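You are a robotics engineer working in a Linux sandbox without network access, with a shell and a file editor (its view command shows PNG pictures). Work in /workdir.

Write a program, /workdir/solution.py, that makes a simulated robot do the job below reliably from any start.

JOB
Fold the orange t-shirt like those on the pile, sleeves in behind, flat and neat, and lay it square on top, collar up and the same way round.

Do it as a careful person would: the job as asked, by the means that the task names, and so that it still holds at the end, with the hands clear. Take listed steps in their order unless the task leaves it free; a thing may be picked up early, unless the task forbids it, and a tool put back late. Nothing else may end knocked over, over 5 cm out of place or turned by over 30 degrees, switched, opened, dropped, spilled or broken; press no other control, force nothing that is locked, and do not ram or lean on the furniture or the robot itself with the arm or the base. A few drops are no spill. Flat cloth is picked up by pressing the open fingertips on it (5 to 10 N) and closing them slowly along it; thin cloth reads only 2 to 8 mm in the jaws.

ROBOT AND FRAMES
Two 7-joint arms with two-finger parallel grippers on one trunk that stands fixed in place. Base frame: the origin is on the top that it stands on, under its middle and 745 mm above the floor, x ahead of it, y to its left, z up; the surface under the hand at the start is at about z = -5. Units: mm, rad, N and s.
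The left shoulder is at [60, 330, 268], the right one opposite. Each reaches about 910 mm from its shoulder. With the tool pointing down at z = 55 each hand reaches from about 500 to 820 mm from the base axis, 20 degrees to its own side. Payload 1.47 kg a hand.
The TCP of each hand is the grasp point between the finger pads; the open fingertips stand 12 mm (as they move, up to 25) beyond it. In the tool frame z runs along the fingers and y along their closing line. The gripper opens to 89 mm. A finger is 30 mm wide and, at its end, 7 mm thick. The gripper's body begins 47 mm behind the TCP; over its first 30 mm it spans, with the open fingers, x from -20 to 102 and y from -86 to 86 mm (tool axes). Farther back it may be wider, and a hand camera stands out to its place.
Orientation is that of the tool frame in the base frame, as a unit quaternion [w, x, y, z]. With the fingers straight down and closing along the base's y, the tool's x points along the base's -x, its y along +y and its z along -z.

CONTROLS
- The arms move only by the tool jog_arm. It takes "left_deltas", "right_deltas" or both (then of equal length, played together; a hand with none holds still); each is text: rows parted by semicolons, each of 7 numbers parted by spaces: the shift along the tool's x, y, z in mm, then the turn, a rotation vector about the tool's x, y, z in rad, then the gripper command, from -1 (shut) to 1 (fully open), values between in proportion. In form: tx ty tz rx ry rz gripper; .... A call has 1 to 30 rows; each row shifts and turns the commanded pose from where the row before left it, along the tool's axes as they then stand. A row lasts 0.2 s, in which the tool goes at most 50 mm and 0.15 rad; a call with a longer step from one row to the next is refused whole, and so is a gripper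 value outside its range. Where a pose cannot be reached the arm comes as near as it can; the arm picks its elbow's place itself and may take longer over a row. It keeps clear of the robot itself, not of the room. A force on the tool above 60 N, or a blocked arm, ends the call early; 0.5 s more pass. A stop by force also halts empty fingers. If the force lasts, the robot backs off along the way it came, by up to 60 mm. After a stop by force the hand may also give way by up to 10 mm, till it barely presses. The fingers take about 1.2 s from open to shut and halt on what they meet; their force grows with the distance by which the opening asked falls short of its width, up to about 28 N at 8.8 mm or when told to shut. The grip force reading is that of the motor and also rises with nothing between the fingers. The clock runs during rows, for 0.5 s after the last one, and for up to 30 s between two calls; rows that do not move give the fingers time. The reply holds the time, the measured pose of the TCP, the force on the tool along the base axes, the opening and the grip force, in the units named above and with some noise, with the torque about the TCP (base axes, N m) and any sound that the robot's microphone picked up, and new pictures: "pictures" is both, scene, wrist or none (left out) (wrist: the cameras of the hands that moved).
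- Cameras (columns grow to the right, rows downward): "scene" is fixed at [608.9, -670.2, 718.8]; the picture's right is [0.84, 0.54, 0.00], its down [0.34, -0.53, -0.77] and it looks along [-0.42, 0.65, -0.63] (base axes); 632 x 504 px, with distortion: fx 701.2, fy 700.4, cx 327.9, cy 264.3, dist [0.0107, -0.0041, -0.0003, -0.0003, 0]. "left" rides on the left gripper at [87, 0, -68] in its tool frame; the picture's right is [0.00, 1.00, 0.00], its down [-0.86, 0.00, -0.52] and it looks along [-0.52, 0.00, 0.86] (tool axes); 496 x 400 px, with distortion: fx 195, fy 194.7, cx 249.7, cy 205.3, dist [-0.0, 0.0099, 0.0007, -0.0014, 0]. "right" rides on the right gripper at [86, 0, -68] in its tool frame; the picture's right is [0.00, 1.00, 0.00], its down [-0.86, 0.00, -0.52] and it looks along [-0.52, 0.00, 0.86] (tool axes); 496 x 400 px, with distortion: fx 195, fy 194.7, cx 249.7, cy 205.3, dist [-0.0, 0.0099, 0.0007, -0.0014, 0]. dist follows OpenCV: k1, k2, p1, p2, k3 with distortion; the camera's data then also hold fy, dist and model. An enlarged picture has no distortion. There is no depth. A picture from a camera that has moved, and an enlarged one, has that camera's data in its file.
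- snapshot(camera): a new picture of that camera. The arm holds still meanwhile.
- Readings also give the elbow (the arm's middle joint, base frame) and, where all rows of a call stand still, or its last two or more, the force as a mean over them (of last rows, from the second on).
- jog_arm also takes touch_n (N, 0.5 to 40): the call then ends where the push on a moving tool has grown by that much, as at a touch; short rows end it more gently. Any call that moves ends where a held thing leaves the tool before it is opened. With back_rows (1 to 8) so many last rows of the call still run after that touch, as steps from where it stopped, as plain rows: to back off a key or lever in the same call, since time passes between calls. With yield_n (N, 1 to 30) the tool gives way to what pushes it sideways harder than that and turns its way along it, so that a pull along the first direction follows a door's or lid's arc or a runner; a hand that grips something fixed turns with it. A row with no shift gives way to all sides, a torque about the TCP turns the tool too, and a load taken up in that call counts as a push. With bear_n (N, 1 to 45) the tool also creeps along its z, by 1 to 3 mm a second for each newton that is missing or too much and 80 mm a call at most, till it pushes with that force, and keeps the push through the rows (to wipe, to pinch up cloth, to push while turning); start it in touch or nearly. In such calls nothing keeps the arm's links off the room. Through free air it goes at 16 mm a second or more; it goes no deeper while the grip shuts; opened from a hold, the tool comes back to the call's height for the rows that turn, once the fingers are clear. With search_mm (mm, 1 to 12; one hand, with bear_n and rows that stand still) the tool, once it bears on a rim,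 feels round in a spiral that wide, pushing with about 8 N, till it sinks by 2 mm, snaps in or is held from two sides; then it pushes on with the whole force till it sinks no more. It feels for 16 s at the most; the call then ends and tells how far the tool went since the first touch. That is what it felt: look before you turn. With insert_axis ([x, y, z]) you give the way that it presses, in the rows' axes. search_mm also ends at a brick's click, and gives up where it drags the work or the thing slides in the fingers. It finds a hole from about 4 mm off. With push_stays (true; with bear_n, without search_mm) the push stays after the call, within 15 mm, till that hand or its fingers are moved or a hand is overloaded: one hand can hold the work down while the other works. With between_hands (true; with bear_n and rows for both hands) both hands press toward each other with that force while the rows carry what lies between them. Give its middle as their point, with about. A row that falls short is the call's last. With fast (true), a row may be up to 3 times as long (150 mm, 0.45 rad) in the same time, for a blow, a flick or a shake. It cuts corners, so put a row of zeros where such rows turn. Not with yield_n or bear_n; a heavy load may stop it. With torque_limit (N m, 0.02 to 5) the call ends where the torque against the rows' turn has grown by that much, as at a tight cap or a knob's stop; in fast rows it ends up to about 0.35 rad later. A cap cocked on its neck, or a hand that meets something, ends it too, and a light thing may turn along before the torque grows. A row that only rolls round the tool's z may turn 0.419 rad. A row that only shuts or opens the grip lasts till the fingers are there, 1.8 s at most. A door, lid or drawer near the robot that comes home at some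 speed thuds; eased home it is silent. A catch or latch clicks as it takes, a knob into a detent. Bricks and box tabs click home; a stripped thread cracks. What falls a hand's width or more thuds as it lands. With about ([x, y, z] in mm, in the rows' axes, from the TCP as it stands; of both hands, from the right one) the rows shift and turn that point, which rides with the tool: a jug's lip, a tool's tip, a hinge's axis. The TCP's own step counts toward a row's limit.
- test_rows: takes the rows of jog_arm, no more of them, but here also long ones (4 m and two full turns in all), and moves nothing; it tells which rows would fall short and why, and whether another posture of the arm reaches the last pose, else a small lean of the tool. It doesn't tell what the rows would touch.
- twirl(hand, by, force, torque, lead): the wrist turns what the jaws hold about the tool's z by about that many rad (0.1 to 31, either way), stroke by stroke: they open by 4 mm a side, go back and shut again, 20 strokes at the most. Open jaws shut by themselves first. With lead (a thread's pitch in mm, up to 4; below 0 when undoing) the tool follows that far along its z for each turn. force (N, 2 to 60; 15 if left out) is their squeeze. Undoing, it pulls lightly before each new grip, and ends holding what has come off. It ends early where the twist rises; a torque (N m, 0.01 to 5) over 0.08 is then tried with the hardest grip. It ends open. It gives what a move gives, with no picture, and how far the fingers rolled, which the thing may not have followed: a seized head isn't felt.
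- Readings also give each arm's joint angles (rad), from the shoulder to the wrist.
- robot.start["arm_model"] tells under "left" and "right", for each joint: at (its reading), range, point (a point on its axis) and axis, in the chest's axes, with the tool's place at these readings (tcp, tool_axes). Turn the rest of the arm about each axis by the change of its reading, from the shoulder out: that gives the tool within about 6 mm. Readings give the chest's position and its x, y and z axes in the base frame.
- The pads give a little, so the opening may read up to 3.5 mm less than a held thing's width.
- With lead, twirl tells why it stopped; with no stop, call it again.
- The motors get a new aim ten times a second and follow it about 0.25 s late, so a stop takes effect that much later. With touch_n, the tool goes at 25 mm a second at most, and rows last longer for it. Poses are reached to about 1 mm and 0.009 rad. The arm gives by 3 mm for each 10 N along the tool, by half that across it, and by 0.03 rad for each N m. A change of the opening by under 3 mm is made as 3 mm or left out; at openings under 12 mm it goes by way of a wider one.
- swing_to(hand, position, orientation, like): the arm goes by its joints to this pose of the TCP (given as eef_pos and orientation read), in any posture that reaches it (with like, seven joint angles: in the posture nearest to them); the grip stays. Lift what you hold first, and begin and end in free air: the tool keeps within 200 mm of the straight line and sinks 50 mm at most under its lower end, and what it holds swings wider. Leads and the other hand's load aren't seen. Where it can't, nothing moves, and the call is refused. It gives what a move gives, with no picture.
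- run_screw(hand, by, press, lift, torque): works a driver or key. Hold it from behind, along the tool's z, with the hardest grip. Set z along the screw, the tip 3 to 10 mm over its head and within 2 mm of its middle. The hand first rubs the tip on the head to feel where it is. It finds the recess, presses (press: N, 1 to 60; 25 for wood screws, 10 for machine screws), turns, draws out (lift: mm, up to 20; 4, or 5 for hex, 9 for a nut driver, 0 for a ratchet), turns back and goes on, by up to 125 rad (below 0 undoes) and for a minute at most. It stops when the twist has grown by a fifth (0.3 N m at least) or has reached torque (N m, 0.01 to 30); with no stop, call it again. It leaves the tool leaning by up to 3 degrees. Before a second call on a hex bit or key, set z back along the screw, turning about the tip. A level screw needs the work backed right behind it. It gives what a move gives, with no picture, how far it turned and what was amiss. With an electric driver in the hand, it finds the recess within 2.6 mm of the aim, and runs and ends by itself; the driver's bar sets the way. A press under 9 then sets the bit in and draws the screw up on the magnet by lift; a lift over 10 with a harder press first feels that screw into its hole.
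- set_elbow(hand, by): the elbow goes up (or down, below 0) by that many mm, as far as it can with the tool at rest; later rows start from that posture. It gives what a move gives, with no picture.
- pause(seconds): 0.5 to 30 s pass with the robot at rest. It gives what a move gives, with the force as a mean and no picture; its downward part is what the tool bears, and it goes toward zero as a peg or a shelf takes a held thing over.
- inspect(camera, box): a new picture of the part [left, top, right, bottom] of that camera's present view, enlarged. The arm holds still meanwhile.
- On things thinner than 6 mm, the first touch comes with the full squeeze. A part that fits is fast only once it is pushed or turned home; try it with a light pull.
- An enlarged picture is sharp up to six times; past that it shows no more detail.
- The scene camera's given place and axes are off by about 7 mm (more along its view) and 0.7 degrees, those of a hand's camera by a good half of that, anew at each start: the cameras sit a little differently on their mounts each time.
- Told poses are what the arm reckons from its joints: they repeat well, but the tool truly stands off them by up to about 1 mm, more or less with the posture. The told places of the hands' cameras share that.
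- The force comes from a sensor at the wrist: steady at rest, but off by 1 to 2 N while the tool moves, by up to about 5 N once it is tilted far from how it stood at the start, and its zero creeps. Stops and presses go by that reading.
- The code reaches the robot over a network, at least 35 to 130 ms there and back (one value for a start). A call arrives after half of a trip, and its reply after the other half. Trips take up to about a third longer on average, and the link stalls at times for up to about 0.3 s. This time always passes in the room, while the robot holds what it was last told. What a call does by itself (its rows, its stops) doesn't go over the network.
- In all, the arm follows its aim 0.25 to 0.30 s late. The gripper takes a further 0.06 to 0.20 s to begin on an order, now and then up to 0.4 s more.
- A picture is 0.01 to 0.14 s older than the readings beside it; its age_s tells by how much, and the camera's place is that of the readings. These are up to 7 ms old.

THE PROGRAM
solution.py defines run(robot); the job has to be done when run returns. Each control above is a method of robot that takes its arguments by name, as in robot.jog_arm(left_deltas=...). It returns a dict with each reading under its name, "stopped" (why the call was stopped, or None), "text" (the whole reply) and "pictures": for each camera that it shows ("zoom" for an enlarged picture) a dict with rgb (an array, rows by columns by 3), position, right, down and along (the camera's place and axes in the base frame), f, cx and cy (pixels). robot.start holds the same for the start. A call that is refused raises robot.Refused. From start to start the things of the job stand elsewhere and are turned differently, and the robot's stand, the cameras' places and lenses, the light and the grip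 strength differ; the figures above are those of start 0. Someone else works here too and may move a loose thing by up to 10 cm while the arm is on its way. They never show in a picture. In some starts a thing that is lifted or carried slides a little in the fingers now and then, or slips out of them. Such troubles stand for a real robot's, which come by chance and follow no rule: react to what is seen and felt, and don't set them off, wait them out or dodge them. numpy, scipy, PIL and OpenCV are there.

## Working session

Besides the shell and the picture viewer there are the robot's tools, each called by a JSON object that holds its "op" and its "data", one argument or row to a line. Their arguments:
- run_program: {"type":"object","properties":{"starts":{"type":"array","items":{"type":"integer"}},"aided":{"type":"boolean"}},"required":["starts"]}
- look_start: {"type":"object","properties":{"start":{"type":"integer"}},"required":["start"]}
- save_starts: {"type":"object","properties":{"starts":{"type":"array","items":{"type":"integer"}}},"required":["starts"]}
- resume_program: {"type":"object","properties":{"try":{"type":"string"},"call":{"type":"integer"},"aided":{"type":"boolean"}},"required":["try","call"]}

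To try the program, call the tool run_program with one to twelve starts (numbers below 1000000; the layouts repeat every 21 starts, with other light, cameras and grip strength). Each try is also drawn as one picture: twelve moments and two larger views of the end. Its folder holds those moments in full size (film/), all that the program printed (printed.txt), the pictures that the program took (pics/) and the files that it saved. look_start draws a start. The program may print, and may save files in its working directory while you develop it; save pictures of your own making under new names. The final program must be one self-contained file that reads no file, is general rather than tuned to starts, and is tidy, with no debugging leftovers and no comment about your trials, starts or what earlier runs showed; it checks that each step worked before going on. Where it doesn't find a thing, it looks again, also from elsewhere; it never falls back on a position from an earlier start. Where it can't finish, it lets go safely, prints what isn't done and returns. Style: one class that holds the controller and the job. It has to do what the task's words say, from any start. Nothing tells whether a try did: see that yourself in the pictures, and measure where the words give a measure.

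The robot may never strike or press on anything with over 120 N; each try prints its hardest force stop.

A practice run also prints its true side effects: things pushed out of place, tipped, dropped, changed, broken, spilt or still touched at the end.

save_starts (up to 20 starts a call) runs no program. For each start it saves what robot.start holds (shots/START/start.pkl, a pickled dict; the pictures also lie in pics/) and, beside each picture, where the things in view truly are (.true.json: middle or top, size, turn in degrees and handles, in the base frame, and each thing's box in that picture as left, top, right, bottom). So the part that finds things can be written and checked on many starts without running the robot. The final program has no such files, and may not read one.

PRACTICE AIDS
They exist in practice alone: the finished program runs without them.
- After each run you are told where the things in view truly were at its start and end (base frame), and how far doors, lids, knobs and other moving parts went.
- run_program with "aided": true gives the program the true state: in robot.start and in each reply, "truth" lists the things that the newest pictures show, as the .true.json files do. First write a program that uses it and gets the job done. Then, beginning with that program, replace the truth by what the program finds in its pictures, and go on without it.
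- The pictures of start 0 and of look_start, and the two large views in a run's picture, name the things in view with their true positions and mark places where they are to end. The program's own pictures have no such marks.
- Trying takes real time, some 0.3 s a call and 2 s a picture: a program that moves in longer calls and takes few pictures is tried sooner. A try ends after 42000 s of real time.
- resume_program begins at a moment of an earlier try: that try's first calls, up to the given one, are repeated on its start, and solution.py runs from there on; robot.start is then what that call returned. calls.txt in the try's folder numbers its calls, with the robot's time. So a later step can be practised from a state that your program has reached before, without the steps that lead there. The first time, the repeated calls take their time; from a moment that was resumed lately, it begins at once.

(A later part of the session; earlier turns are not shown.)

{"op": "run_program", "data": {
  "starts": [126,127,128,129,130,132,133,134,135,137,139,143],
  "aided": true
}}

```text
start 126: the program ran to its end; ended at 196 s after 66 calls; force stops 1, the hardest at 76 N; side effects: none; picture: runs/043_start126/film.png
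truly, at the start (base frame, mm): orange t-shirt middle [255.0, -180.0, 21.0], its own corners (two of the hem, then the upper outer ends) [[271.0, -169.0, -3.0], [204.0, -164.0, -3.0], [162.0, -161.0, 1.0], [353.0, -169.0, -4.0]], the middle of its top edge [161.0, -114.0, -3.0], 24% lying open; folded blue t-shirt middle [241.0, -515.0, 27.0], turned -67.0 degrees; folded green t-shirt middle [249.0, -501.0, 5.0], turned -70.0 degrees
truly, at the end (base frame, mm): orange t-shirt middle [343.0, -102.0, 11.0], its own corners (two of the hem, then the upper outer ends) [[367.0, -186.0, 7.0], [344.0, -186.0, 9.0], [359.0, -113.0, 12.0], [384.0, -106.0, 4.0]], the middle of its top edge [382.0, -218.0, -1.0], 26% lying open; folded blue t-shirt middle [241.0, -515.0, 27.0], turned -67.0 degrees; folded green t-shirt middle [249.0, -501.0, 5.0], turned -70.0 degrees
Trouble in fold_and_stack: stopped in row 4 (right hand): the force on the tool passed its limit at 76 N (the readings are from after the stop) (hand on the other arm); the commanded pose is now the measured one.
While letting go: a move fell short.
Not done: the orange shirt does not lie neatly folded on the pile.

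start 127: the program ran to its end; ended at 109 s after 39 calls; force stops 0; side effects: none; picture: runs/043_start127/film.png
truly, at the start (base frame, mm): orange t-shirt middle [223.0, -232.0, 25.0], its own corners (two of the hem, then the upper outer ends) [[204.0, -233.0, 0.0], [259.0, -271.0, 0.0], [294.0, -295.0, 4.0], [132.0, -192.0, 0.0]], the middle of its top edge [272.0, -336.0, 1.0], 24% lying open; folded blue t-shirt middle [278.0, 181.0, 30.0], turned 96.0 degrees; folded green t-shirt middle [266.0, 170.0, 9.0], turned 93.0 degrees
truly, at the end (base frame, mm): orange t-shirt middle [254.0, -281.0, 8.0], its own corners (two of the hem, then the upper outer ends) [[426.0, -436.0, 13.0], [436.0, -131.0, 10.0], [208.0, -56.0, 14.0], [176.0, -482.0, 16.0]], the middle of its top edge [201.0, -266.0, 1.0], 63% lying open; folded blue t-shirt middle [278.0, 181.0, 30.0], turned 96.0 degrees; folded green t-shirt middle [266.0, 170.0, 9.0], turned 93.0 degrees
Trouble in free_hem: stopped in row 4 (right hand): the arm was blocked (forearm on something outside); the commanded pose is now the measured one.
Trouble in fold_and_stack: stopped in row 2 (right hand): the arm was blocked (forearm on something outside); the commanded pose is now the measured one.
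Not done: the orange shirt does not lie neatly folded on the pile.

start 128: the program ran to its end; ended at 263 s after 78 calls; force stops 1, the hardest at 70 N; side effects: none; picture: runs/043_start128/film.png
truly, at the start (base frame, mm): orange t-shirt middle [212.0, -137.0, 17.0], its own corners (two of the hem, then the upper outer ends) [[229.0, -130.0, -7.0], [166.0, -110.0, -7.0], [125.0, -97.0, -3.0], [310.0, -147.0, -8.0]], the middle of its top edge [135.0, -51.0, -7.0], 24% lying open; folded blue t-shirt middle [429.0, -591.0, 22.0], turned -36.0 degrees; folded green t-shirt middle [428.0, -575.0, 1.0], turned -38.0 degrees
truly, at the end (base frame, mm): orange t-shirt middle [297.0, -58.0, -5.0], its own corners (two of the hem, then the upper outer ends) [[246.0, -329.0, 4.0], [24.0, -110.0, 4.0], [253.0, 159.0, 8.0], [487.0, -103.0, -8.0]], the middle of its top edge [437.0, 83.0, -6.0], 95% lying open; folded blue t-shirt middle [429.0, -591.0, 22.0], turned -36.0 degrees; folded green t-shirt middle [428.0, -575.0, 1.0], turned -38.0 degrees
Trouble in turn_over: stopped in row 22 (left hand): the force on the tool passed its limit at 70 N (the readings are from after the stop) (hand on the other arm); the commanded pose is now the measured one.
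Trouble in turn_over: there is no free way for the arms.
Trouble in fold_and_stack: there is no free way for the arms.
Not done: the orange shirt does not lie neatly folded on the pile.

start 129: the program ran to its end; ended at 241 s after 76 calls; force stops 0; side effects: none; picture: runs/043_start129/film.png
truly, at the start (base frame, mm): orange t-shirt middle [205.0, -68.0, 26.0], its own corners (two of the hem, then the upper outer ends) [[186.0, -69.0, 1.0], [241.0, -107.0, 1.0], [276.0, -131.0, 5.0], [114.0, -29.0, 1.0]], the middle of its top edge [253.0, -172.0, 1.0], 24% lying open; folded blue t-shirt middle [309.0, 326.0, 31.0], turned 117.0 degrees; folded green t-shirt middle [303.0, 321.0, 10.0], turned 114.0 degrees
truly, at the end (base frame, mm): orange t-shirt middle [255.0, 49.0, 6.0], its own corners (two of the hem, then the upper outer ends) [[443.0, -105.0, 2.0], [497.0, 161.0, 2.0], [180.0, 14.0, 8.0], [98.0, -93.0, 6.0]], the middle of its top edge [78.0, 146.0, 5.0], 73% lying open
Trouble in free_hem: a move fell short.
Trouble in free_hem: the arms have no room for the next step.
failed: TimeoutError('dev limit')

start 130: the program ran to its end; ended at 215 s after 70 calls; force stops 0; side effects: none; picture: runs/043_start130/film.png
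truly, at the start (base frame, mm): orange t-shirt middle [266.0, -110.0, 18.0], its own corners (two of the hem, then the upper outer ends) [[285.0, -113.0, -7.0], [241.0, -63.0, -7.0], [212.0, -32.0, -3.0], [345.0, -170.0, -7.0]], the middle of its top edge [244.0, 3.0, -6.0], 24% lying open; folded blue t-shirt middle [256.0, -481.0, 23.0], turned -92.0 degrees; folded green t-shirt middle [267.0, -477.0, 2.0], turned -95.0 degrees
truly, at the end (base frame, mm): orange t-shirt middle [249.0, -478.0, 49.0], its own corners (two of the hem, then the upper outer ends) [[328.0, -453.0, 48.0], [305.0, -502.0, 39.0], [293.0, -447.0, 54.0], [251.0, -400.0, 49.0]], the middle of its top edge [358.0, -478.0, 35.0], 26% lying open
Done: the orange shirt lies folded on the pile.

start 132: the program ran to its end; ended at 175 s after 78 calls; force stops 0; side effects: none; picture: runs/043_start132/film.png
truly, at the start (base frame, mm): orange t-shirt middle [204.0, -148.0, 21.0], its own corners (two of the hem, then the upper outer ends) [[217.0, -134.0, -3.0], [151.0, -144.0, -3.0], [109.0, -151.0, 1.0], [297.0, -114.0, -3.0]], the middle of its top edge [97.0, -106.0, -3.0], 24% lying open; folded blue t-shirt middle [487.0, -557.0, 27.0], turned -73.0 degrees; folded green t-shirt middle [491.0, -547.0, 6.0], turned -76.0 degrees
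truly, at the end (base frame, mm): orange t-shirt middle [404.0, -117.0, 3.0], its own corners (two of the hem, then the upper outer ends) [[400.0, 135.0, 5.0], [156.0, -61.0, 0.0], [319.0, -282.0, -3.0], [574.0, -11.0, 7.0]], the middle of its top edge [396.0, -168.0, 2.0], 71% lying open
Trouble in turn_over: the arms have no room for the next step.
Trouble in turn_over: the arms have no room for the next step.
Trouble in turn_over: the arms have no room for the next step.
Trouble in turn_over: the arms have no room for the next step.
Trouble in turn_over: the arms have no room for the next step.
Trouble in turn_over: the arms have no room for the next step.
Trouble in turn_over: the arms have no room for the next step.
Trouble in fold_and_stack: the shirt does not come to lie flat on its face.
Not done: the orange shirt does not lie neatly folded on the pile.

start 133: the program ran to its end; ended at 283 s after 90 calls; force stops 1, the hardest at 85 N; side effects: none; picture: runs/043_start133/film.png
truly, at the start (base frame, mm): orange t-shirt middle [314.0, -16.0, 25.0], its own corners (two of the hem, then the upper outer ends) [[296.0, -12.0, 0.0], [338.0, -64.0, 0.0], [365.0, -96.0, 4.0], [238.0, 47.0, 0.0]], the middle of its top edge [331.0, -129.0, 0.0], 24% lying open; folded blue t-shirt middle [462.0, 403.0, 30.0], turned 84.0 degrees; folded green t-shirt middle [449.0, 399.0, 9.0], turned 81.0 degrees
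truly, at the end (base frame, mm): orange t-shirt middle [295.0, 127.0, 7.0], its own corners (two of the hem, then the upper outer ends) [[251.0, -77.0, 1.0], [36.0, 104.0, 5.0], [342.0, 12.0, 0.0], [466.0, 131.0, 7.0]], the middle of its top edge [428.0, 250.0, 13.0], 57% lying open
Trouble in turn_over: stopped in row 30 (right hand): the force on the tool passed its limit at 85 N (the readings are from after the stop) (hand on the other arm); the commanded pose is now the measured one.
Trouble in free_hem: a move fell short.
Trouble in free_hem: a move fell short.
failed: TimeoutError('dev limit')

start 134: the program ran to its end; ended at 326 s after 94 calls; force stops 0; side effects: none; picture: runs/043_start134/film.png
truly, at the start (base frame, mm): orange t-shirt middle [347.0, 0.0, 21.0], its own corners (two of the hem, then the upper outer ends) [[331.0, 11.0, -4.0], [351.0, -53.0, -3.0], [363.0, -93.0, 1.0], [301.0, 88.0, -4.0]], the middle of its top edge [320.0, -111.0, -3.0], 24% lying open; folded blue t-shirt middle [317.0, 396.0, 26.0], turned 100.0 degrees; folded green t-shirt middle [308.0, 389.0, 5.0], turned 97.0 degrees
truly, at the end (base frame, mm): orange t-shirt middle [284.0, 114.0, 4.0], its own corners (two of the hem, then the upper outer ends) [[226.0, -84.0, -3.0], [508.0, 12.0, 4.0], [425.0, 277.0, 10.0], [29.0, 144.0, 9.0]], the middle of its top edge [270.0, 104.0, 3.0], 65% lying open
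Trouble in free_hem: stopped in row 26 (left hand): the arm was blocked (forearm on something outside); the commanded pose is now the measured one.
failed: TimeoutError('dev limit')

start 135: the program ran to its end; ended at 263 s after 86 calls; force stops 0; side effects: none; picture: runs/043_start135/film.png
truly, at the start (base frame, mm): orange t-shirt middle [240.0, -14.0, 24.0], its own corners (two of the hem, then the upper outer ends) [[258.0, -7.0, 0.0], [195.0, 14.0, 0.0], [154.0, 26.0, 4.0], [339.0, -25.0, 0.0]], the middle of its top edge [164.0, 72.0, 0.0], 24% lying open; folded blue t-shirt middle [277.0, -471.0, 30.0], turned -102.0 degrees; folded green t-shirt middle [287.0, -474.0, 9.0], turned -105.0 degrees
truly, at the end (base frame, mm): orange t-shirt middle [409.0, -35.0, 6.0], its own corners (two of the hem, then the upper outer ends) [[269.0, -125.0, 0.0], [273.0, 155.0, 3.0], [583.0, 121.0, 5.0], [422.0, -113.0, 12.0]], the middle of its top edge [492.0, -92.0, 23.0], 71% lying open
Trouble in turn_over: a move fell short.
failed: TimeoutError('dev limit')

start 137: the program ran to its end; ended at 331 s after 113 calls; force stops 0; side effects: none; picture: runs/043_start137/film.png
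truly, at the start (base frame, mm): orange t-shirt middle [267.0, 179.0, 24.0], its own corners (two of the hem, then the upper outer ends) [[250.0, 187.0, -1.0], [279.0, 127.0, -1.0], [298.0, 89.0, 3.0], [207.0, 257.0, -1.0]], the middle of its top edge [258.0, 64.0, -1.0], 24% lying open; folded blue t-shirt middle [349.0, 539.0, 29.0], turned 96.0 degrees; folded green t-shirt middle [338.0, 530.0, 8.0], turned 94.0 degrees
truly, at the end (base frame, mm): orange t-shirt middle [357.0, 541.0, 55.0], its own corners (two of the hem, then the upper outer ends) [[296.0, 506.0, 42.0], [304.0, 556.0, 45.0], [321.0, 483.0, 62.0], [299.0, 543.0, 55.0]], the middle of its top edge [243.0, 550.0, 41.0], 26% lying open
Trouble in get_ready: stopped in row 10 (left hand): the arm was blocked (forearm on something outside); the commanded pose is now the measured one.
Trouble in free_hem: stopped in row 16 (left hand): the arm was blocked (forearm on something outside); the commanded pose is now the measured one.
Trouble in free_hem: stopped in row 4 (left hand): the arm was blocked (forearm on something outside); the commanded pose is now the measured one.
Done: the orange shirt lies folded on the pile.

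start 139: the program ran to its end; ended at 315 s after 111 calls; force stops 0; side effects: pressed on wh wall south with the arm or base; picture: runs/043_start139/film.png
truly, at the start (base frame, mm): orange t-shirt middle [224.0, -48.0, 16.0], its own corners (two of the hem, then the upper outer ends) [[205.0, -49.0, -8.0], [259.0, -87.0, -8.0], [294.0, -111.0, -4.0], [134.0, -7.0, -9.0]], the middle of its top edge [271.0, -152.0, -8.0], 24% lying open; folded blue t-shirt middle [351.0, 439.0, 22.0], turned 99.0 degrees; folded green t-shirt middle [340.0, 427.0, 1.0], turned 96.0 degrees
truly, at the end (base frame, mm): orange t-shirt middle [315.0, -16.0, 10.0], its own corners (two of the hem, then the upper outer ends) [[283.0, -68.0, -8.0], [463.0, -101.0, -8.0], [420.0, -75.0, -8.0], [110.0, 90.0, -5.0]], the middle of its top edge [270.0, -44.0, -8.0], 31% lying open; folded blue t-shirt middle [351.0, 439.0, 22.0], turned 99.0 degrees
Trouble in free_hem: stopped in row 16 (left hand): the arm was blocked (arm near the other arm); the commanded pose is now the measured one.
Trouble in free_hem: stopped in row 17 (left hand): the arm was blocked (upper arm on something outside); the commanded pose is now the measured one.
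Trouble in free_hem: stopped in row 18 (left hand): the arm was blocked (upper arm on something outside); the commanded pose is now the measured one.
Trouble in free_hem: stopped in row 18 (left hand): the arm was blocked (upper arm on something outside); the commanded pose is now the measured one.
Trouble in free_hem: stopped in row 17 (left hand): the arm was blocked (upper arm on something outside); the commanded pose is now the measured one.
Trouble in free_hem: stopped in row 17 (left hand): the arm was blocked (upper arm on something outside); the commanded pose is now the measured one.
failed: TimeoutError('dev limit')

start 143: the program ran to its end; ended at 254 s after 84 calls; force stops 0; side effects: none; picture: runs/043_start143/film.png
truly, at the start (base frame, mm): orange t-shirt middle [279.0, -84.0, 17.0], its own corners (two of the hem, then the upper outer ends) [[297.0, -78.0, -7.0], [235.0, -53.0, -7.0], [196.0, -37.0, -3.0], [376.0, -102.0, -7.0]], the middle of its top edge [209.0, 8.0, -7.0], 24% lying open; folded blue t-shirt middle [369.0, -346.0, 23.0], turned -97.0 degrees; folded green t-shirt middle [378.0, -342.0, 2.0], turned -99.0 degrees
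truly, at the end (base frame, mm): orange t-shirt middle [317.0, -44.0, 4.0], its own corners (two of the hem, then the upper outer ends) [[272.0, -60.0, 10.0], [259.0, 184.0, 0.0], [256.0, -66.0, -7.0], [449.0, -209.0, -2.0]], the middle of its top edge [297.0, -192.0, -3.0], 44% lying open
Trouble in turn_over: a move fell short.
Trouble in turn_over: a move fell short.
failed: TimeoutError('dev limit')
```

```bash
cd /workdir; for n in 126 127 128 133 134 137 139; do echo == $n; grep -B2 "STOP stopped" runs/043_start$n/log.txt | grep -v "touch" | cut -c1-330 | sed 's/the commanded pose is now the measured one//; s/(the readings are from after the stop)//' | head -14; done
```

```text
== 126
#4 [11s t=11.1]   move<survey<get_ready  457 -57 470 o=88.7 F=0 -0 0 j3=-0.2 j5=0.1 j7=2.0 | 394 -418 470 o=88.7 F=-0 0 0 j3=-0.0 j5=-0.0 j7=-1.5
#5 [19s t=17.1]   move<travel<approach  248 136 439 o=88.7 F=0 -0 0 j3=-0.1 j5=-0.1 j7=1.7 | 401 -1 81 o=0.0 F=-0 0 0 j3=0.8 j5=-0.4 j7=1.0
#8 [36s t=29.1]   move<travel<approach  248 136 440 o=88.7 F=0 -0 -0 j3=-0.1 j5=-0.1 j7=1.7 | 243 -512 110 o=0.0 F=-0 0 0 j3=-0.1 j5=-0.1 j7=-0.7
--
#60 [1901s t=184.7]   move<take_hold<fold_once  354 204 25 o=4.1 F=0 -2 7 j3=-0.2 j5=0.2 j7=0.4 | 212 172 25 o=2.4 F=0 -2 8 j3=0.4 j5=-0.5 j7=1.5
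#61 [2093s t=190.5]   move<fold_once<logged  442 -196 103 o=23.5 F=18 -3 -3 j3=0.0 j5=-0.1 j7=1.2 | 293 -236 102 o=23.5 F=-19 3 2 j3=-0.4 j5=0.2 j7=-0.3
#62 [2096s t=191.9]   move<travel<approach STOP stopped in row 4 (right hand): the force on the tool passed its limit at 76 N  (hand on the other arm);  423 -198 140 o=72.8 F=3 0 -6 j3=0.0 j5=-0.1 j7=1.2 | 306 -240 123 o=72.4 F=-4 -2 1 j3=-0.4 j5=0.2
== 127
#4 [11s t=11.1]   move<survey<get_ready  463 -4 471 o=88.8 F=0 0 0 j3=-0.2 j5=0.1 j7=1.9 | 407 -428 470 o=88.8 F=-0 -0 0 j3=0.0 j5=0.0 j7=-1.5
#5 [19s t=16.6]   move<travel<approach  463 -2 440 o=88.8 F=0 -0 0 j3=-0.2 j5=0.0 j7=1.9 | 398 -50 80 o=0.0 F=0 0 0 j3=0.9 j5=-0.3 j7=0.9
#8 [38s t=29.0]   move<travel<approach  285 175 113 o=0.0 F=0 -0 0 j3=-0.3 j5=-0.2 j7=0.8 | 400 -50 444 o=88.8 F=-0 0 0 j3=0.9 j5=0.1 j7=0.6
--
#28 [839s t=97.5]   move<free_hem<logged  165 -92 35 o=39.6 F=0 0 0 j3=0.6 j5=-0.3 j7=-0.0 | 157 -495 35 o=40.0 F=-1 0 1 j3=-1.1 j5=-0.6 j7=1.0
#29 [857s t=98.7]   move<free_hem<logged  166 -94 108 o=39.6 F=-0 -0 0 j3=0.7 j5=-0.1 j7=-0.2 | 157 -494 107 o=40.0 F=-0 0 1 j3=-0.8 j5=-0.6 j7=1.1
#30 [867s t=100.9]   move<travel<approach STOP stopped in row 4 (right hand): the arm was blocked (forearm on something outside);  169 -86 132 o=88.8 F=-0 0 0 j3=0.7 j5=-0.0 j7=-0.3 | 162 -502 141 o=88.8 F=-0 0 0 j3=-0.7 j5=-0.6 j7=1.1
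--
#33 [869s t=103.3]   move<try_move<let_go  169 -86 132 o=88.8 F=0 0 -0 j3=0.7 j5=-0.0 j7=-0.3 | 161 -502 141 o=88.8 F=-1 -0 1 j3=-0.7 j5=-0.6 j7=1.1
#34 [870s t=104.3]   move<try_move<let_go  169 -86 174 o=88.8 F=-0 0 -0 j3=0.7 j5=0.1 j7=-0.3 | 161 -502 173 o=88.8 F=-1 -0 0 j3=-0.6 j5=-0.5 j7=1.1
#35 [872s t=106.2]   move<travel<approach STOP stopped in row 2 (right hand): the arm was blocked (forearm on something outside);  173 -78 180 o=88.8 F=0 0 0 j3=0.7 j5=0.1 j7=-0.3 | 161 -503 188 o=88.8 F=-0 -1 0 j3=-0.6 j5=-0.4 j7=1.0
== 128
#4 [12s t=10.9]   move<survey<get_ready  387 -67 470 o=88.7 F=-0 0 0 j3=-0.4 j5=0.1 j7=2.1 | 400 -500 470 o=88.7 F=-0 -0 0 j3=0.1 j5=0.0 j7=-1.7
#5 [17s t=15.9]   move<travel<approach  400 -0 80 o=0.0 F=0 0 0 j3=-0.3 j5=0.1 j7=0.7 | 400 -500 440 o=88.7 F=0 -0 0 j3=0.0 j5=0.0 j7=-1.7
#8 [28s t=27.0]   move<travel<approach  400 0 435 o=88.7 F=0 -0 0 j3=-0.3 j5=0.0 j7=0.8 | 426 -591 105 o=0.0 F=-0 -0 -0 j3=0.0 j5=0.0 j7=-0.6
--
#31 [884s t=113.1]   move<take_hold<turn_over  514 -219 19 o=29.4 F=0 0 12 j3=-0.1 j5=0.1 j7=-2.0 | 259 -290 21 o=30.7 F=-2 1 11 j3=-1.3 j5=-0.6 j7=0.4
#32 [929s t=115.5]   move<take_hold<turn_over  515 -220 19 o=1.9 F=-0 1 6 j3=-0.1 j5=0.1 j7=-2.0 | 259 -292 21 o=2.5 F=-1 1 8 j3=-1.3 j5=-0.7 j7=0.4
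#33 [1018s t=120.3]   move<turn_over<logged STOP stopped in row 22 (left hand): the force on the tool passed its limit at 70 N  (hand on the other arm);  464 82 476 o=1.9 F=1 2 -4 j3=-0.3 j5=0.2 j7=-1.5 | 359 -75 485 o=2.5 F=-0 3 -3 j3=-0.6 j5=-0.2 j
== 133
#4 [12s t=11.1]   move<survey<get_ready  394 242 469 o=88.8 F=0 0 0 j3=0.2 j5=0.1 j7=1.4 | 445 -130 470 o=88.8 F=-0 -0 -0 j3=-0.1 j5=-0.0 j7=1.7
#5 [21s t=16.6]   move<travel<approach  395 242 441 o=88.8 F=0 -0 0 j3=0.2 j5=0.1 j7=1.4 | 248 224 79 o=0.0 F=-1 -1 0 j3=0.1 j5=-0.1 j7=1.3
#8 [33s t=27.9]   move<travel<approach  462 399 114 o=0.0 F=0 0 0 j3=-0.2 j5=-0.0 j7=-0.2 | 161 -76 444 o=88.8 F=-0 -0 -0 j3=0.1 j5=0.1 j7=1.1
--
#33 [892s t=120.4]   move<take_hold<turn_over  155 -86 27 o=29.6 F=-0 -0 1 j3=0.2 j5=-0.1 j7=1.6 | 424 -40 27 o=30.0 F=0 -0 0 j3=-0.3 j5=0.2 j7=-2.8
#34 [948s t=122.8]   move<take_hold<turn_over  156 -86 26 o=2.4 F=-0 2 7 j3=0.2 j5=-0.1 j7=1.6 | 424 -38 26 o=2.0 F=-1 1 9 j3=-0.3 j5=0.2 j7=-2.8
#35 [1084s t=129.3]   move<turn_over<logged STOP stopped in row 30 (right hand): the force on the tool passed its limit at 85 N  (hand on the other arm);  66 144 491 o=2.4 F=-1 1 2 j3=-0.1 j5=-0.1 j7=-0.0 | 40 -28 484 o=2.0 F=-1 -1 2 j3=0.2 j5=0.1 j7
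== 134
#4 [12s t=11.2]   move<survey<get_ready  417 200 470 o=88.8 F=-0 -0 -0 j3=-0.2 j5=-0.1 j7=1.7 | 437 -152 470 o=88.8 F=0 -0 0 j3=-0.3 j5=-0.0 j7=1.7
#5 [20s t=17.5]   move<travel<approach  274 -250 82 o=0.0 F=-0 0 0 j3=0.2 j5=-0.1 j7=1.3 | 437 -152 439 o=88.8 F=0 0 0 j3=-0.3 j5=-0.0 j7=1.7
#8 [41s t=31.4]   move<travel<approach  323 393 109 o=0.0 F=0 0 -0 j3=-0.5 j5=-0.4 j7=0.0 | 437 -152 439 o=88.8 F=0 -0 0 j3=-0.3 j5=-0.0 j7=1.7
--
#16 [90s t=None] LOOK 02_spread z=-5.3 own=[[331, 11, -4], [351, -53, -3], [363, -93, 1], [301, 88, -4]] neck=[320, -111, -3] open=0.24 top=68.0
#16 [93s t=None] HOLD room=57 right:[282.0, 110.0] yaw=2.1 tilt=0.00
#17 [99s t=67.5]   move<travel<approach STOP stopped in row 26 (left hand): the arm was blocked (forearm on something outside);  237 535 441 o=88.4 F=-0 -0 -0 j3=-0.4 j5=-0.3 j7=0.2 | 304 74 162 o=27.6 F=0 -0 0 j3=-0.0 j5=-0.0 j7=-0.6
== 137
#4 [12s t=11.0]   move<survey<get_ready  344 310 471 o=88.8 F=-0 -0 -0 j3=0.2 j5=0.1 j7=1.2 | 462 -3 470 o=88.8 F=-0 -0 0 j3=-0.2 j5=0.1 j7=1.9
#5 [21s t=16.8]   move<travel<approach  158 581 439 o=88.8 F=0 0 0 j3=-0.3 j5=-0.2 j7=1.6 | 399 -50 80 o=0.0 F=0 0 -0 j3=-0.2 j5=0.1 j7=0.7
#8 [33s t=27.5]   move<travel<approach STOP stopped in row 10 (left hand): the arm was blocked (forearm on something outside);  214 569 347 o=0.0 F=0 -0 0 j3=-0.3 j5=-0.2 j7=1.0 | 401 -49 216 o=88.8 F=0 -0 -0 j3=-0.2 j5=-0.0 j7=0.7
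--
#18 [53s t=48.3]   move<survey<get_ready  361 164 473 o=88.8 F=-0 -0 0 j3=0.3 j5=0.1 j7=1.3 | 360 -165 472 o=88.8 F=-0 -0 -0 j3=-0.4 j5=-0.2 j7=-0.3
#19 [62s t=52.6]   move<travel<approach  360 166 443 o=88.8 F=0 -0 -0 j3=0.3 j5=0.1 j7=1.3 | 402 -50 82 o=0.0 F=-0 -0 -0 j3=-0.3 j5=0.1 j7=0.6
#22 [78s t=64.5]   move<travel<approach  354 533 113 o=0.0 F=0 -0 0 j3=-0.7 j5=-0.2 j7=-0.4 | 401 -50 442 o=88.8 F=-0 0 -0 j3=-0.3 j5=-0.0 j7=0.7
--
#30 [122s t=None] LOOK 02_spread z=-2.6 own=[[250, 187, -1], [279, 127, -1], [298, 89, 3], [207, 257, -1]] neck=[258, 64, -1] open=0.24 top=71.0
#30 [124s t=None] HOLD room=15 right:[189.0, 275.0] yaw=-0.9 tilt=0.00
#31 [129s t=98.8]   move<travel<approach STOP stopped in row 16 (left hand): the arm was blocked (forearm on something outside);  252 519 444 o=88.4 F=1 -1 1 j3=-0.5 j5=-0.3 j7=2.0 | 191 272 126 o=27.5 F=-0 0 0 j3=-0.0 j5=0.0 j7=2.2
--
#41 [428s t=125.3]   move<trail_out<free_hem  250 523 444 o=88.4 F=-0 0 0 j3=-0.5 j5=-0.3 j7=2.0 | 365 111 522 o=3.6 F=-0 0 -0 j3=0.3 j5=-0.1 j7=-1.0
#42 [607s t=131.7]   move<trail_out<free_hem  250 523 444 o=88.4 F=-0 0 0 j3=-0.5 j5=-0.3 j7=2.0 | 152 -131 105 o=31.5 F=-0 0 -0 j3=0.3 j5=0.2 j7=-1.2
== 139
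#4 [12s t=11.1]   move<survey<get_ready  442 137 470 o=88.8 F=0 0 0 j3=-0.1 j5=-0.0 j7=1.7 | 366 -138 470 o=88.8 F=0 0 0 j3=0.1 j5=0.0 j7=1.8
#5 [19s t=16.0]   move<travel<approach  423 76 79 o=0.0 F=0 -0 0 j3=-0.2 j5=0.0 j7=0.6 | 366 -138 440 o=88.8 F=0 0 0 j3=0.1 j5=0.0 j7=1.8
#8 [32s t=27.4]   move<travel<approach  357 437 106 o=0.0 F=0 0 0 j3=-0.6 j5=-0.3 j7=-0.1 | 367 -138 435 o=88.8 F=0 0 0 j3=0.1 j5=0.0 j7=1.8
--
#28 [520s t=97.4]   move<take_hold<free_hem  474 -66 20 o=27.6 F=-1 0 5 j3=0.0 j5=-0.0 j7=-2.8 | 104 110 20 o=27.9 F=0 1 4 j3=0.8 j5=-0.6 j7=2.3
#29 [747s t=103.8]   move<take_hold<free_hem  472 -67 20 o=2.4 F=-1 -1 7 j3=0.0 j5=-0.0 j7=-2.8 | 103 108 19 o=3.6 F=0 1 7 j3=0.8 j5=-0.6 j7=2.3
#30 [905s t=108.7]   move<free_hem<logged STOP stopped in row 16 (left hand): the arm was blocked (arm near the other arm);  310 -83 254 o=2.4 F=-0 -0 -0 j3=1.6 j5=-0.6 j7=-1.0 | 202 -69 257 o=3.3 F=-0 0 -0 j3=0.3 j5=0.2 j7=0.2 SHORT ['(row 16: the arm would meet the other arm; short by 
--
#45 [1366s t=None] LOOK 05_trail_out z=-10.1 own=[[310, -99, -8], [376, -59, -8], [421, -67, -8], [119, 106, 4]] neck=[329, -2, 24] open=0.33 top=47.0
#45 [1366s t=None] HOLD room=9 left:[117.0, 119.0] yaw=-0.7 tilt=0.00 right:[416.0, -139.0] yaw=-0.7 tilt=0.00
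#46 [1370s t=153.0]   move<travel<approach STOP stopped in row 17 (left hand): the arm was blocked (upper arm on something outside);  282 170 157 o=27.9 F=-0 -0 0 j3=0.8 j5=0.6 j7=-0.6 | 389 -131 199 o=27.9 F=-0 0 0 j3=0.1 j5=0.1 j7=0.6
--
#60 [1798s t=None] LOOK 07_trail_out z=-10.1 own=[[262, -205, 0], [402, -165, -7], [387, -104, -9], [129, 98, 2]] neck=[339, 9, -8] open=0.42 top=44.0
#60 [1798s t=None] HOLD room=24 left:[124.0, 93.0] yaw=-0.5 tilt=0.00 right:[475.0, -107.0] yaw=-0.5 tilt=0.00
```

```bash
cd /workdir && for n in 126 127 128 129 130 132 133 134 135 137 139 143; do echo == $n; grep -E "HOLD|LIES|TROUBLE|LOOK" runs/043_start$n/log.txt | sed -E 's/^#([0-9]+) \[([0-9]+)s t=[0-9.]*\] /\1\/\2 /; s/LOOK ([^ ]*) .*/\1/; s/HOLD room=([-0-9]*).*/H\1/; s/TROUBLE.*/TR/; s/ up=.*//' | tr '\n' ';' ; echo; done; ls runs/043_start127 runs/043_start127/film; tail -5 runs/043_start127/calls.txt | cut -c1-300
```

```text
== 126
#12 [45s t=None] 01_see_pile;#15 [68s t=None] 02_spread;#15 [70s t=None] H57;#25 [506s t=None] 03_trail_out;#25 [506s t=None] H52;#34 [990s t=None] 04_free_hem;#34 [994s t=None] H13;#43 [1407s t=None] 05_turn_over;#43 [1407s t=None] LIES 0 True miss=16 sur=8;#43 [1407s t=None] H-8;#51 [1541s t=None] 06_fold;#51 [1541s t=None] LIES 1 True miss=13 sur=11;#51 [1541s t=None] H16;#57 [1752s t=None] 07_fold;#57 [1752s t=None] LIES 2 True miss=11 sur=6;#57 [1752s t=None] H19;62/2096 TR;
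== 127
#14 [50s t=None] 01_see_pile;#17 [88s t=None] 02_spread;#17 [92s t=None] H13;#24 [481s t=None] 03_trail_out;#24 [481s t=None] H36;30/867 TR;35/872 TR;
== 128
#12 [38s t=None] 01_see_pile;#15 [93s t=None] 02_spread;#15 [108s t=None] H50;#22 [461s t=None] 03_trail_out;#22 [461s t=None] H14;#29 [867s t=None] 04_free_hem;#29 [871s t=None] H-8;33/1018 TR;#38 [1123s t=None] 05_spread;#38 [1128s t=None] H22;#46 [1468s t=None] 06_trail_out;#46 [1468s t=None] H9;#54 [1909s t=None] 07_free_hem;#54 [1910s t=None] H20;#64 [2385s t=None] 08_turn_over;#64 [2385s t=None] LIES 0 False miss=7 sur=5;#64 [2394s t=None] H16;70/2779 TR;74/2783 TR;
== 129
#13 [44s t=None] 01_see_pile;#16 [70s t=None] 02_spread;#16 [92s t=None] H7;#23 [567s t=None] 03_trail_out;#23 [567s t=None] H18;#30 [946s t=None] 04_free_hem;#30 [946s t=None] H15;36/1415 TR;#44 [1425s t=None] 05_spread;#46 [1427s t=None] 06_spread;#46 [1431s t=None] H19;#56 [2094s t=None] 07_turn_over;#56 [2094s t=None] LIES 0 False miss=95 sur=36;#56 [2096s t=None] H57;#63 [2655s t=None] 08_trail_out;#63 [2655s t=None] H9;#70 [3139s t=None] 09_free_hem;#70 [3139s t=None] H-36;#70 [3139s t=None] TR;#76 [3143s t=None] 10_spread;
== 130
#13 [45s t=None] 01_see_pile;#16 [63s t=None] 02_spread;#16 [65s t=None] H57;#24 [595s t=None] 03_trail_out;#24 [595s t=None] H57;#33 [1105s t=None] 04_free_hem;#33 [1107s t=None] H49;#41 [1422s t=None] 05_turn_over;#41 [1423s t=None] LIES 0 True miss=14 sur=8;#41 [1423s t=None] H33;#48 [1556s t=None] 06_fold;#48 [1556s t=None] LIES 1 True miss=14 sur=7;#48 [1556s t=None] H32;#54 [1794s t=None] 07_fold;#54 [1794s t=None] LIES 2 True miss=12 sur=10;#54 [1794s t=None] H40;#61 [2178s t=None] 08_fold;#61 [2178s t=None] LIES 3 True miss=16 sur=8;#63 [2180s t=None] 09_see_pile;#63 [2180s t=None] H71;#70 [2709s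 t=None] 10_stack;#70 [2709s t=None] LIES 3 True miss=18 sur=7;
== 132
#12 [44s t=None] 01_see_pile;#15 [118s t=None] 02_spread;#15 [120s t=None] H35;#24 [623s t=None] 03_trail_out;#24 [623s t=None] H19;#32 [1018s t=None] 04_free_hem;#32 [1022s t=None] H-15;#32 [1022s t=None] TR;#38 [1028s t=None] 05_spread;#38 [1031s t=None] H-14;#38 [1031s t=None] TR;#44 [1037s t=None] 06_spread;#44 [1040s t=None] H-14;#44 [1040s t=None] TR;#50 [1047s t=None] 07_spread;#50 [1050s t=None] H-14;#50 [1050s t=None] TR;#56 [1056s t=None] 08_spread;#56 [1059s t=None] H-14;#56 [1059s t=None] TR;#62 [1065s t=None] 09_spread;#62 [1069s t=None] H-14;#62 [1069s t=None] TR;#68 [1075s t=None] 10_spread;#68 [1078s t=None] H-14;#68 [1078s t=None] TR;#74 [1084s t=None] 11_spread;#74 [1084s t=None] TR;
== 133
#12 [45s t=None] 01_see_pile;#14 [95s t=None] 02_spread;#14 [111s t=None] H38;#22 [533s t=None] 03_trail_out;#22 [533s t=None] H14;#31 [875s t=None] 04_free_hem;#31 [878s t=None] H8;35/1084 TR;#40 [1273s t=None] 05_spread;#43 [1329s t=None] 06_spread;#43 [1336s t=None] H38;#50 [1890s t=None] 07_trail_out;#50 [1890s t=None] H2;#58 [2340s t=None] 08_free_hem;#58 [2340s t=None] H15;59/2342 TR;#65 [2349s t=None] 09_spread;#65 [2354s t=None] H15;#74 [2756s t=None] 10_trail_out;#74 [2756s t=None] H-8;#82 [3057s t=None] 11_free_hem;#82 [3057s t=None] H5;83/3060 TR;#90 [3067s t=None] 12_spread;
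== 134
#13 [53s t=None] 01_see_pile;#16 [90s t=None] 02_spread;#16 [93s t=None] H57;17/99 TR;#24 [107s t=None] 03_spread;#24 [109s t=None] H57;#31 [524s t=None] 04_trail_out;#31 [524s t=None] H24;#39 [1039s t=None] 05_free_hem;#39 [1039s t=None] H21;#46 [1452s t=None] 06_free_hem;#46 [1452s t=None] H36;#54 [1685s t=None] 07_free_hem;#54 [1685s t=None] H14;#62 [2217s t=None] 08_free_hem;#62 [2219s t=None] H37;#71 [2717s t=None] 09_turn_over;#71 [2717s t=None] LIES 0 False miss=33 sur=7;#71 [2719s t=None] H37;#79 [3159s t=None] 10_trail_out;#79 [3159s t=None] H9;#87 [3391s t=None] 11_free_hem;#87 [3391s t=None] H9;#94 [3592s t=None] 12_free_hem;
== 135
#13 [48s t=None] 01_see_pile;#16 [68s t=None] 02_spread;#16 [70s t=None] H57;#24 [480s t=None] 03_trail_out;#24 [480s t=None] H57;#32 [862s t=None] 04_free_hem;#32 [865s t=None] H13;36/1046 TR;#42 [1171s t=None] 05_spread;#44 [1173s t=None] 06_spread;#44 [1174s t=None] H57;#51 [1452s t=None] 07_trail_out;#51 [1452s t=None] H57;#59 [1849s t=None] 08_free_hem;#59 [1849s t=None] H22;#66 [2274s t=None] 09_free_hem;#66 [2274s t=None] H24;#74 [2763s t=None] 10_free_hem;#76 [2765s t=None] 11_free_hem;#76 [2765s t=None] H20;#86 [3390s t=None] 12_free_hem;
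== 137
8/33 TR;#27 [88s t=None] 01_see_pile;#30 [122s t=None] 02_spread;#30 [124s t=None] H15;31/129 TR;#37 [137s t=None] 03_spread;#37 [140s t=None] H14;43/608 TR;#49 [616s t=None] 04_spread;#52 [619s t=None] 05_spread;#55 [622s t=None] 06_spread;#57 [626s t=None] 07_spread;#57 [628s t=None] H52;#65 [1063s t=None] 08_trail_out;#65 [1063s t=None] H9;#74 [1494s t=None] 09_free_hem;#74 [1496s t=None] H39;#85 [2010s t=None] 10_turn_over;#85 [2010s t=None] LIES 0 True miss=10 sur=13;#85 [2010s t=None] H16;#91 [2194s t=None] 11_fold;#91 [2194s t=None] LIES 1 True miss=16 sur=7;#91 [2194s t=None] H-5;#98 [2418s t=None] 12_fold;#98 [2418s t=None] LIES 2 True miss=11 sur=4;#98 [2419s t=None] H20;#104 [2812s t=None] 13_fold;#104 [2812s t=None] LIES 3 True miss=17 sur=14;#107 [2818s t=None] 14_see_pile;#107 [2819s t=None] H71;#113 [3292s t=None] 15_stack;#113 [3292s t=None] LIES 3 True miss=21 sur=11;
== 139
#13 [44s t=None] 01_see_pile;#16 [103s t=None] 02_spread;#16 [106s t=None] H18;#25 [495s t=None] 03_trail_out;#25 [496s t=None] H13;30/905 TR;#37 [1026s t=None] 04_spread;#37 [1027s t=None] H34;#45 [1366s t=None] 05_trail_out;#45 [1366s t=None] H9;46/1370 TR;#53 [1378s t=None] 06_spread;#53 [1379s t=None] H48;#60 [1798s t=None] 07_trail_out;#60 [1798s t=None] H24;61/1802 TR;#68 [1812s t=None] 08_spread;#68 [1814s t=None] H48;#75 [2310s t=None] 09_trail_out;#75 [2310s t=None] H24;76/2314 TR;#82 [2321s t=None] 10_spread;#82 [2322s t=None] H34;#89 [2714s t=None] 11_trail_out;#89 [2714s t=None] H9;90/2718 TR;#96 [2726s t=None] 12_spread;#96 [2727s t=None] H47;#103 [3070s t=None] 13_trail_out;#103 [3070s t=None] H9;104/3073 TR;#111 [3081s t=None] 14_spread;
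== 143
#12 [47s t=None] 01_see_pile;#14 [55s t=None] 02_spread;#14 [59s t=None] H57;#22 [452s t=None] 03_trail_out;#22 [452s t=None] H24;#30 [962s t=None] 04_free_hem;#30 [964s t=None] H7;36/1215 TR;#41 [1408s t=None] 05_spread;#43 [1409s t=None] 06_spread;#43 [1410s t=None] H57;#50 [1702s t=None] 07_trail_out;#50 [1702s t=None] H26;#58 [2086s t=None] 08_free_hem;#58 [2086s t=None] H37;#65 [2544s t=None] 09_free_hem;#65 [2544s t=None] H37;#72 [2922s t=None] 10_free_hem;#72 [2925s t=None] H9;76/3196 TR;#82 [3350s t=None] 11_spread;#84 [3352s t=None] 12_spread;
runs/043_start127:
01_see_pile.pkl
02_spread.pkl
03_trail_out.pkl
calls.txt
film
film.png
log.txt
pics
printed.txt
solution.py

runs/043_start127/film:
00_0s.png
01_5s.png
02_17s.png
03_22s.png
04_35s.png
05_40s.png
06_61s.png
07_72s.png
08_87s.png
09_97s.png
10_109s.png
11_109s.png
35 106.2 s jog_arm
36 107.0 s jog_arm
37 107.8 s jog_arm
38 108.6 s jog_arm
39 109.4 s jog_arm
```

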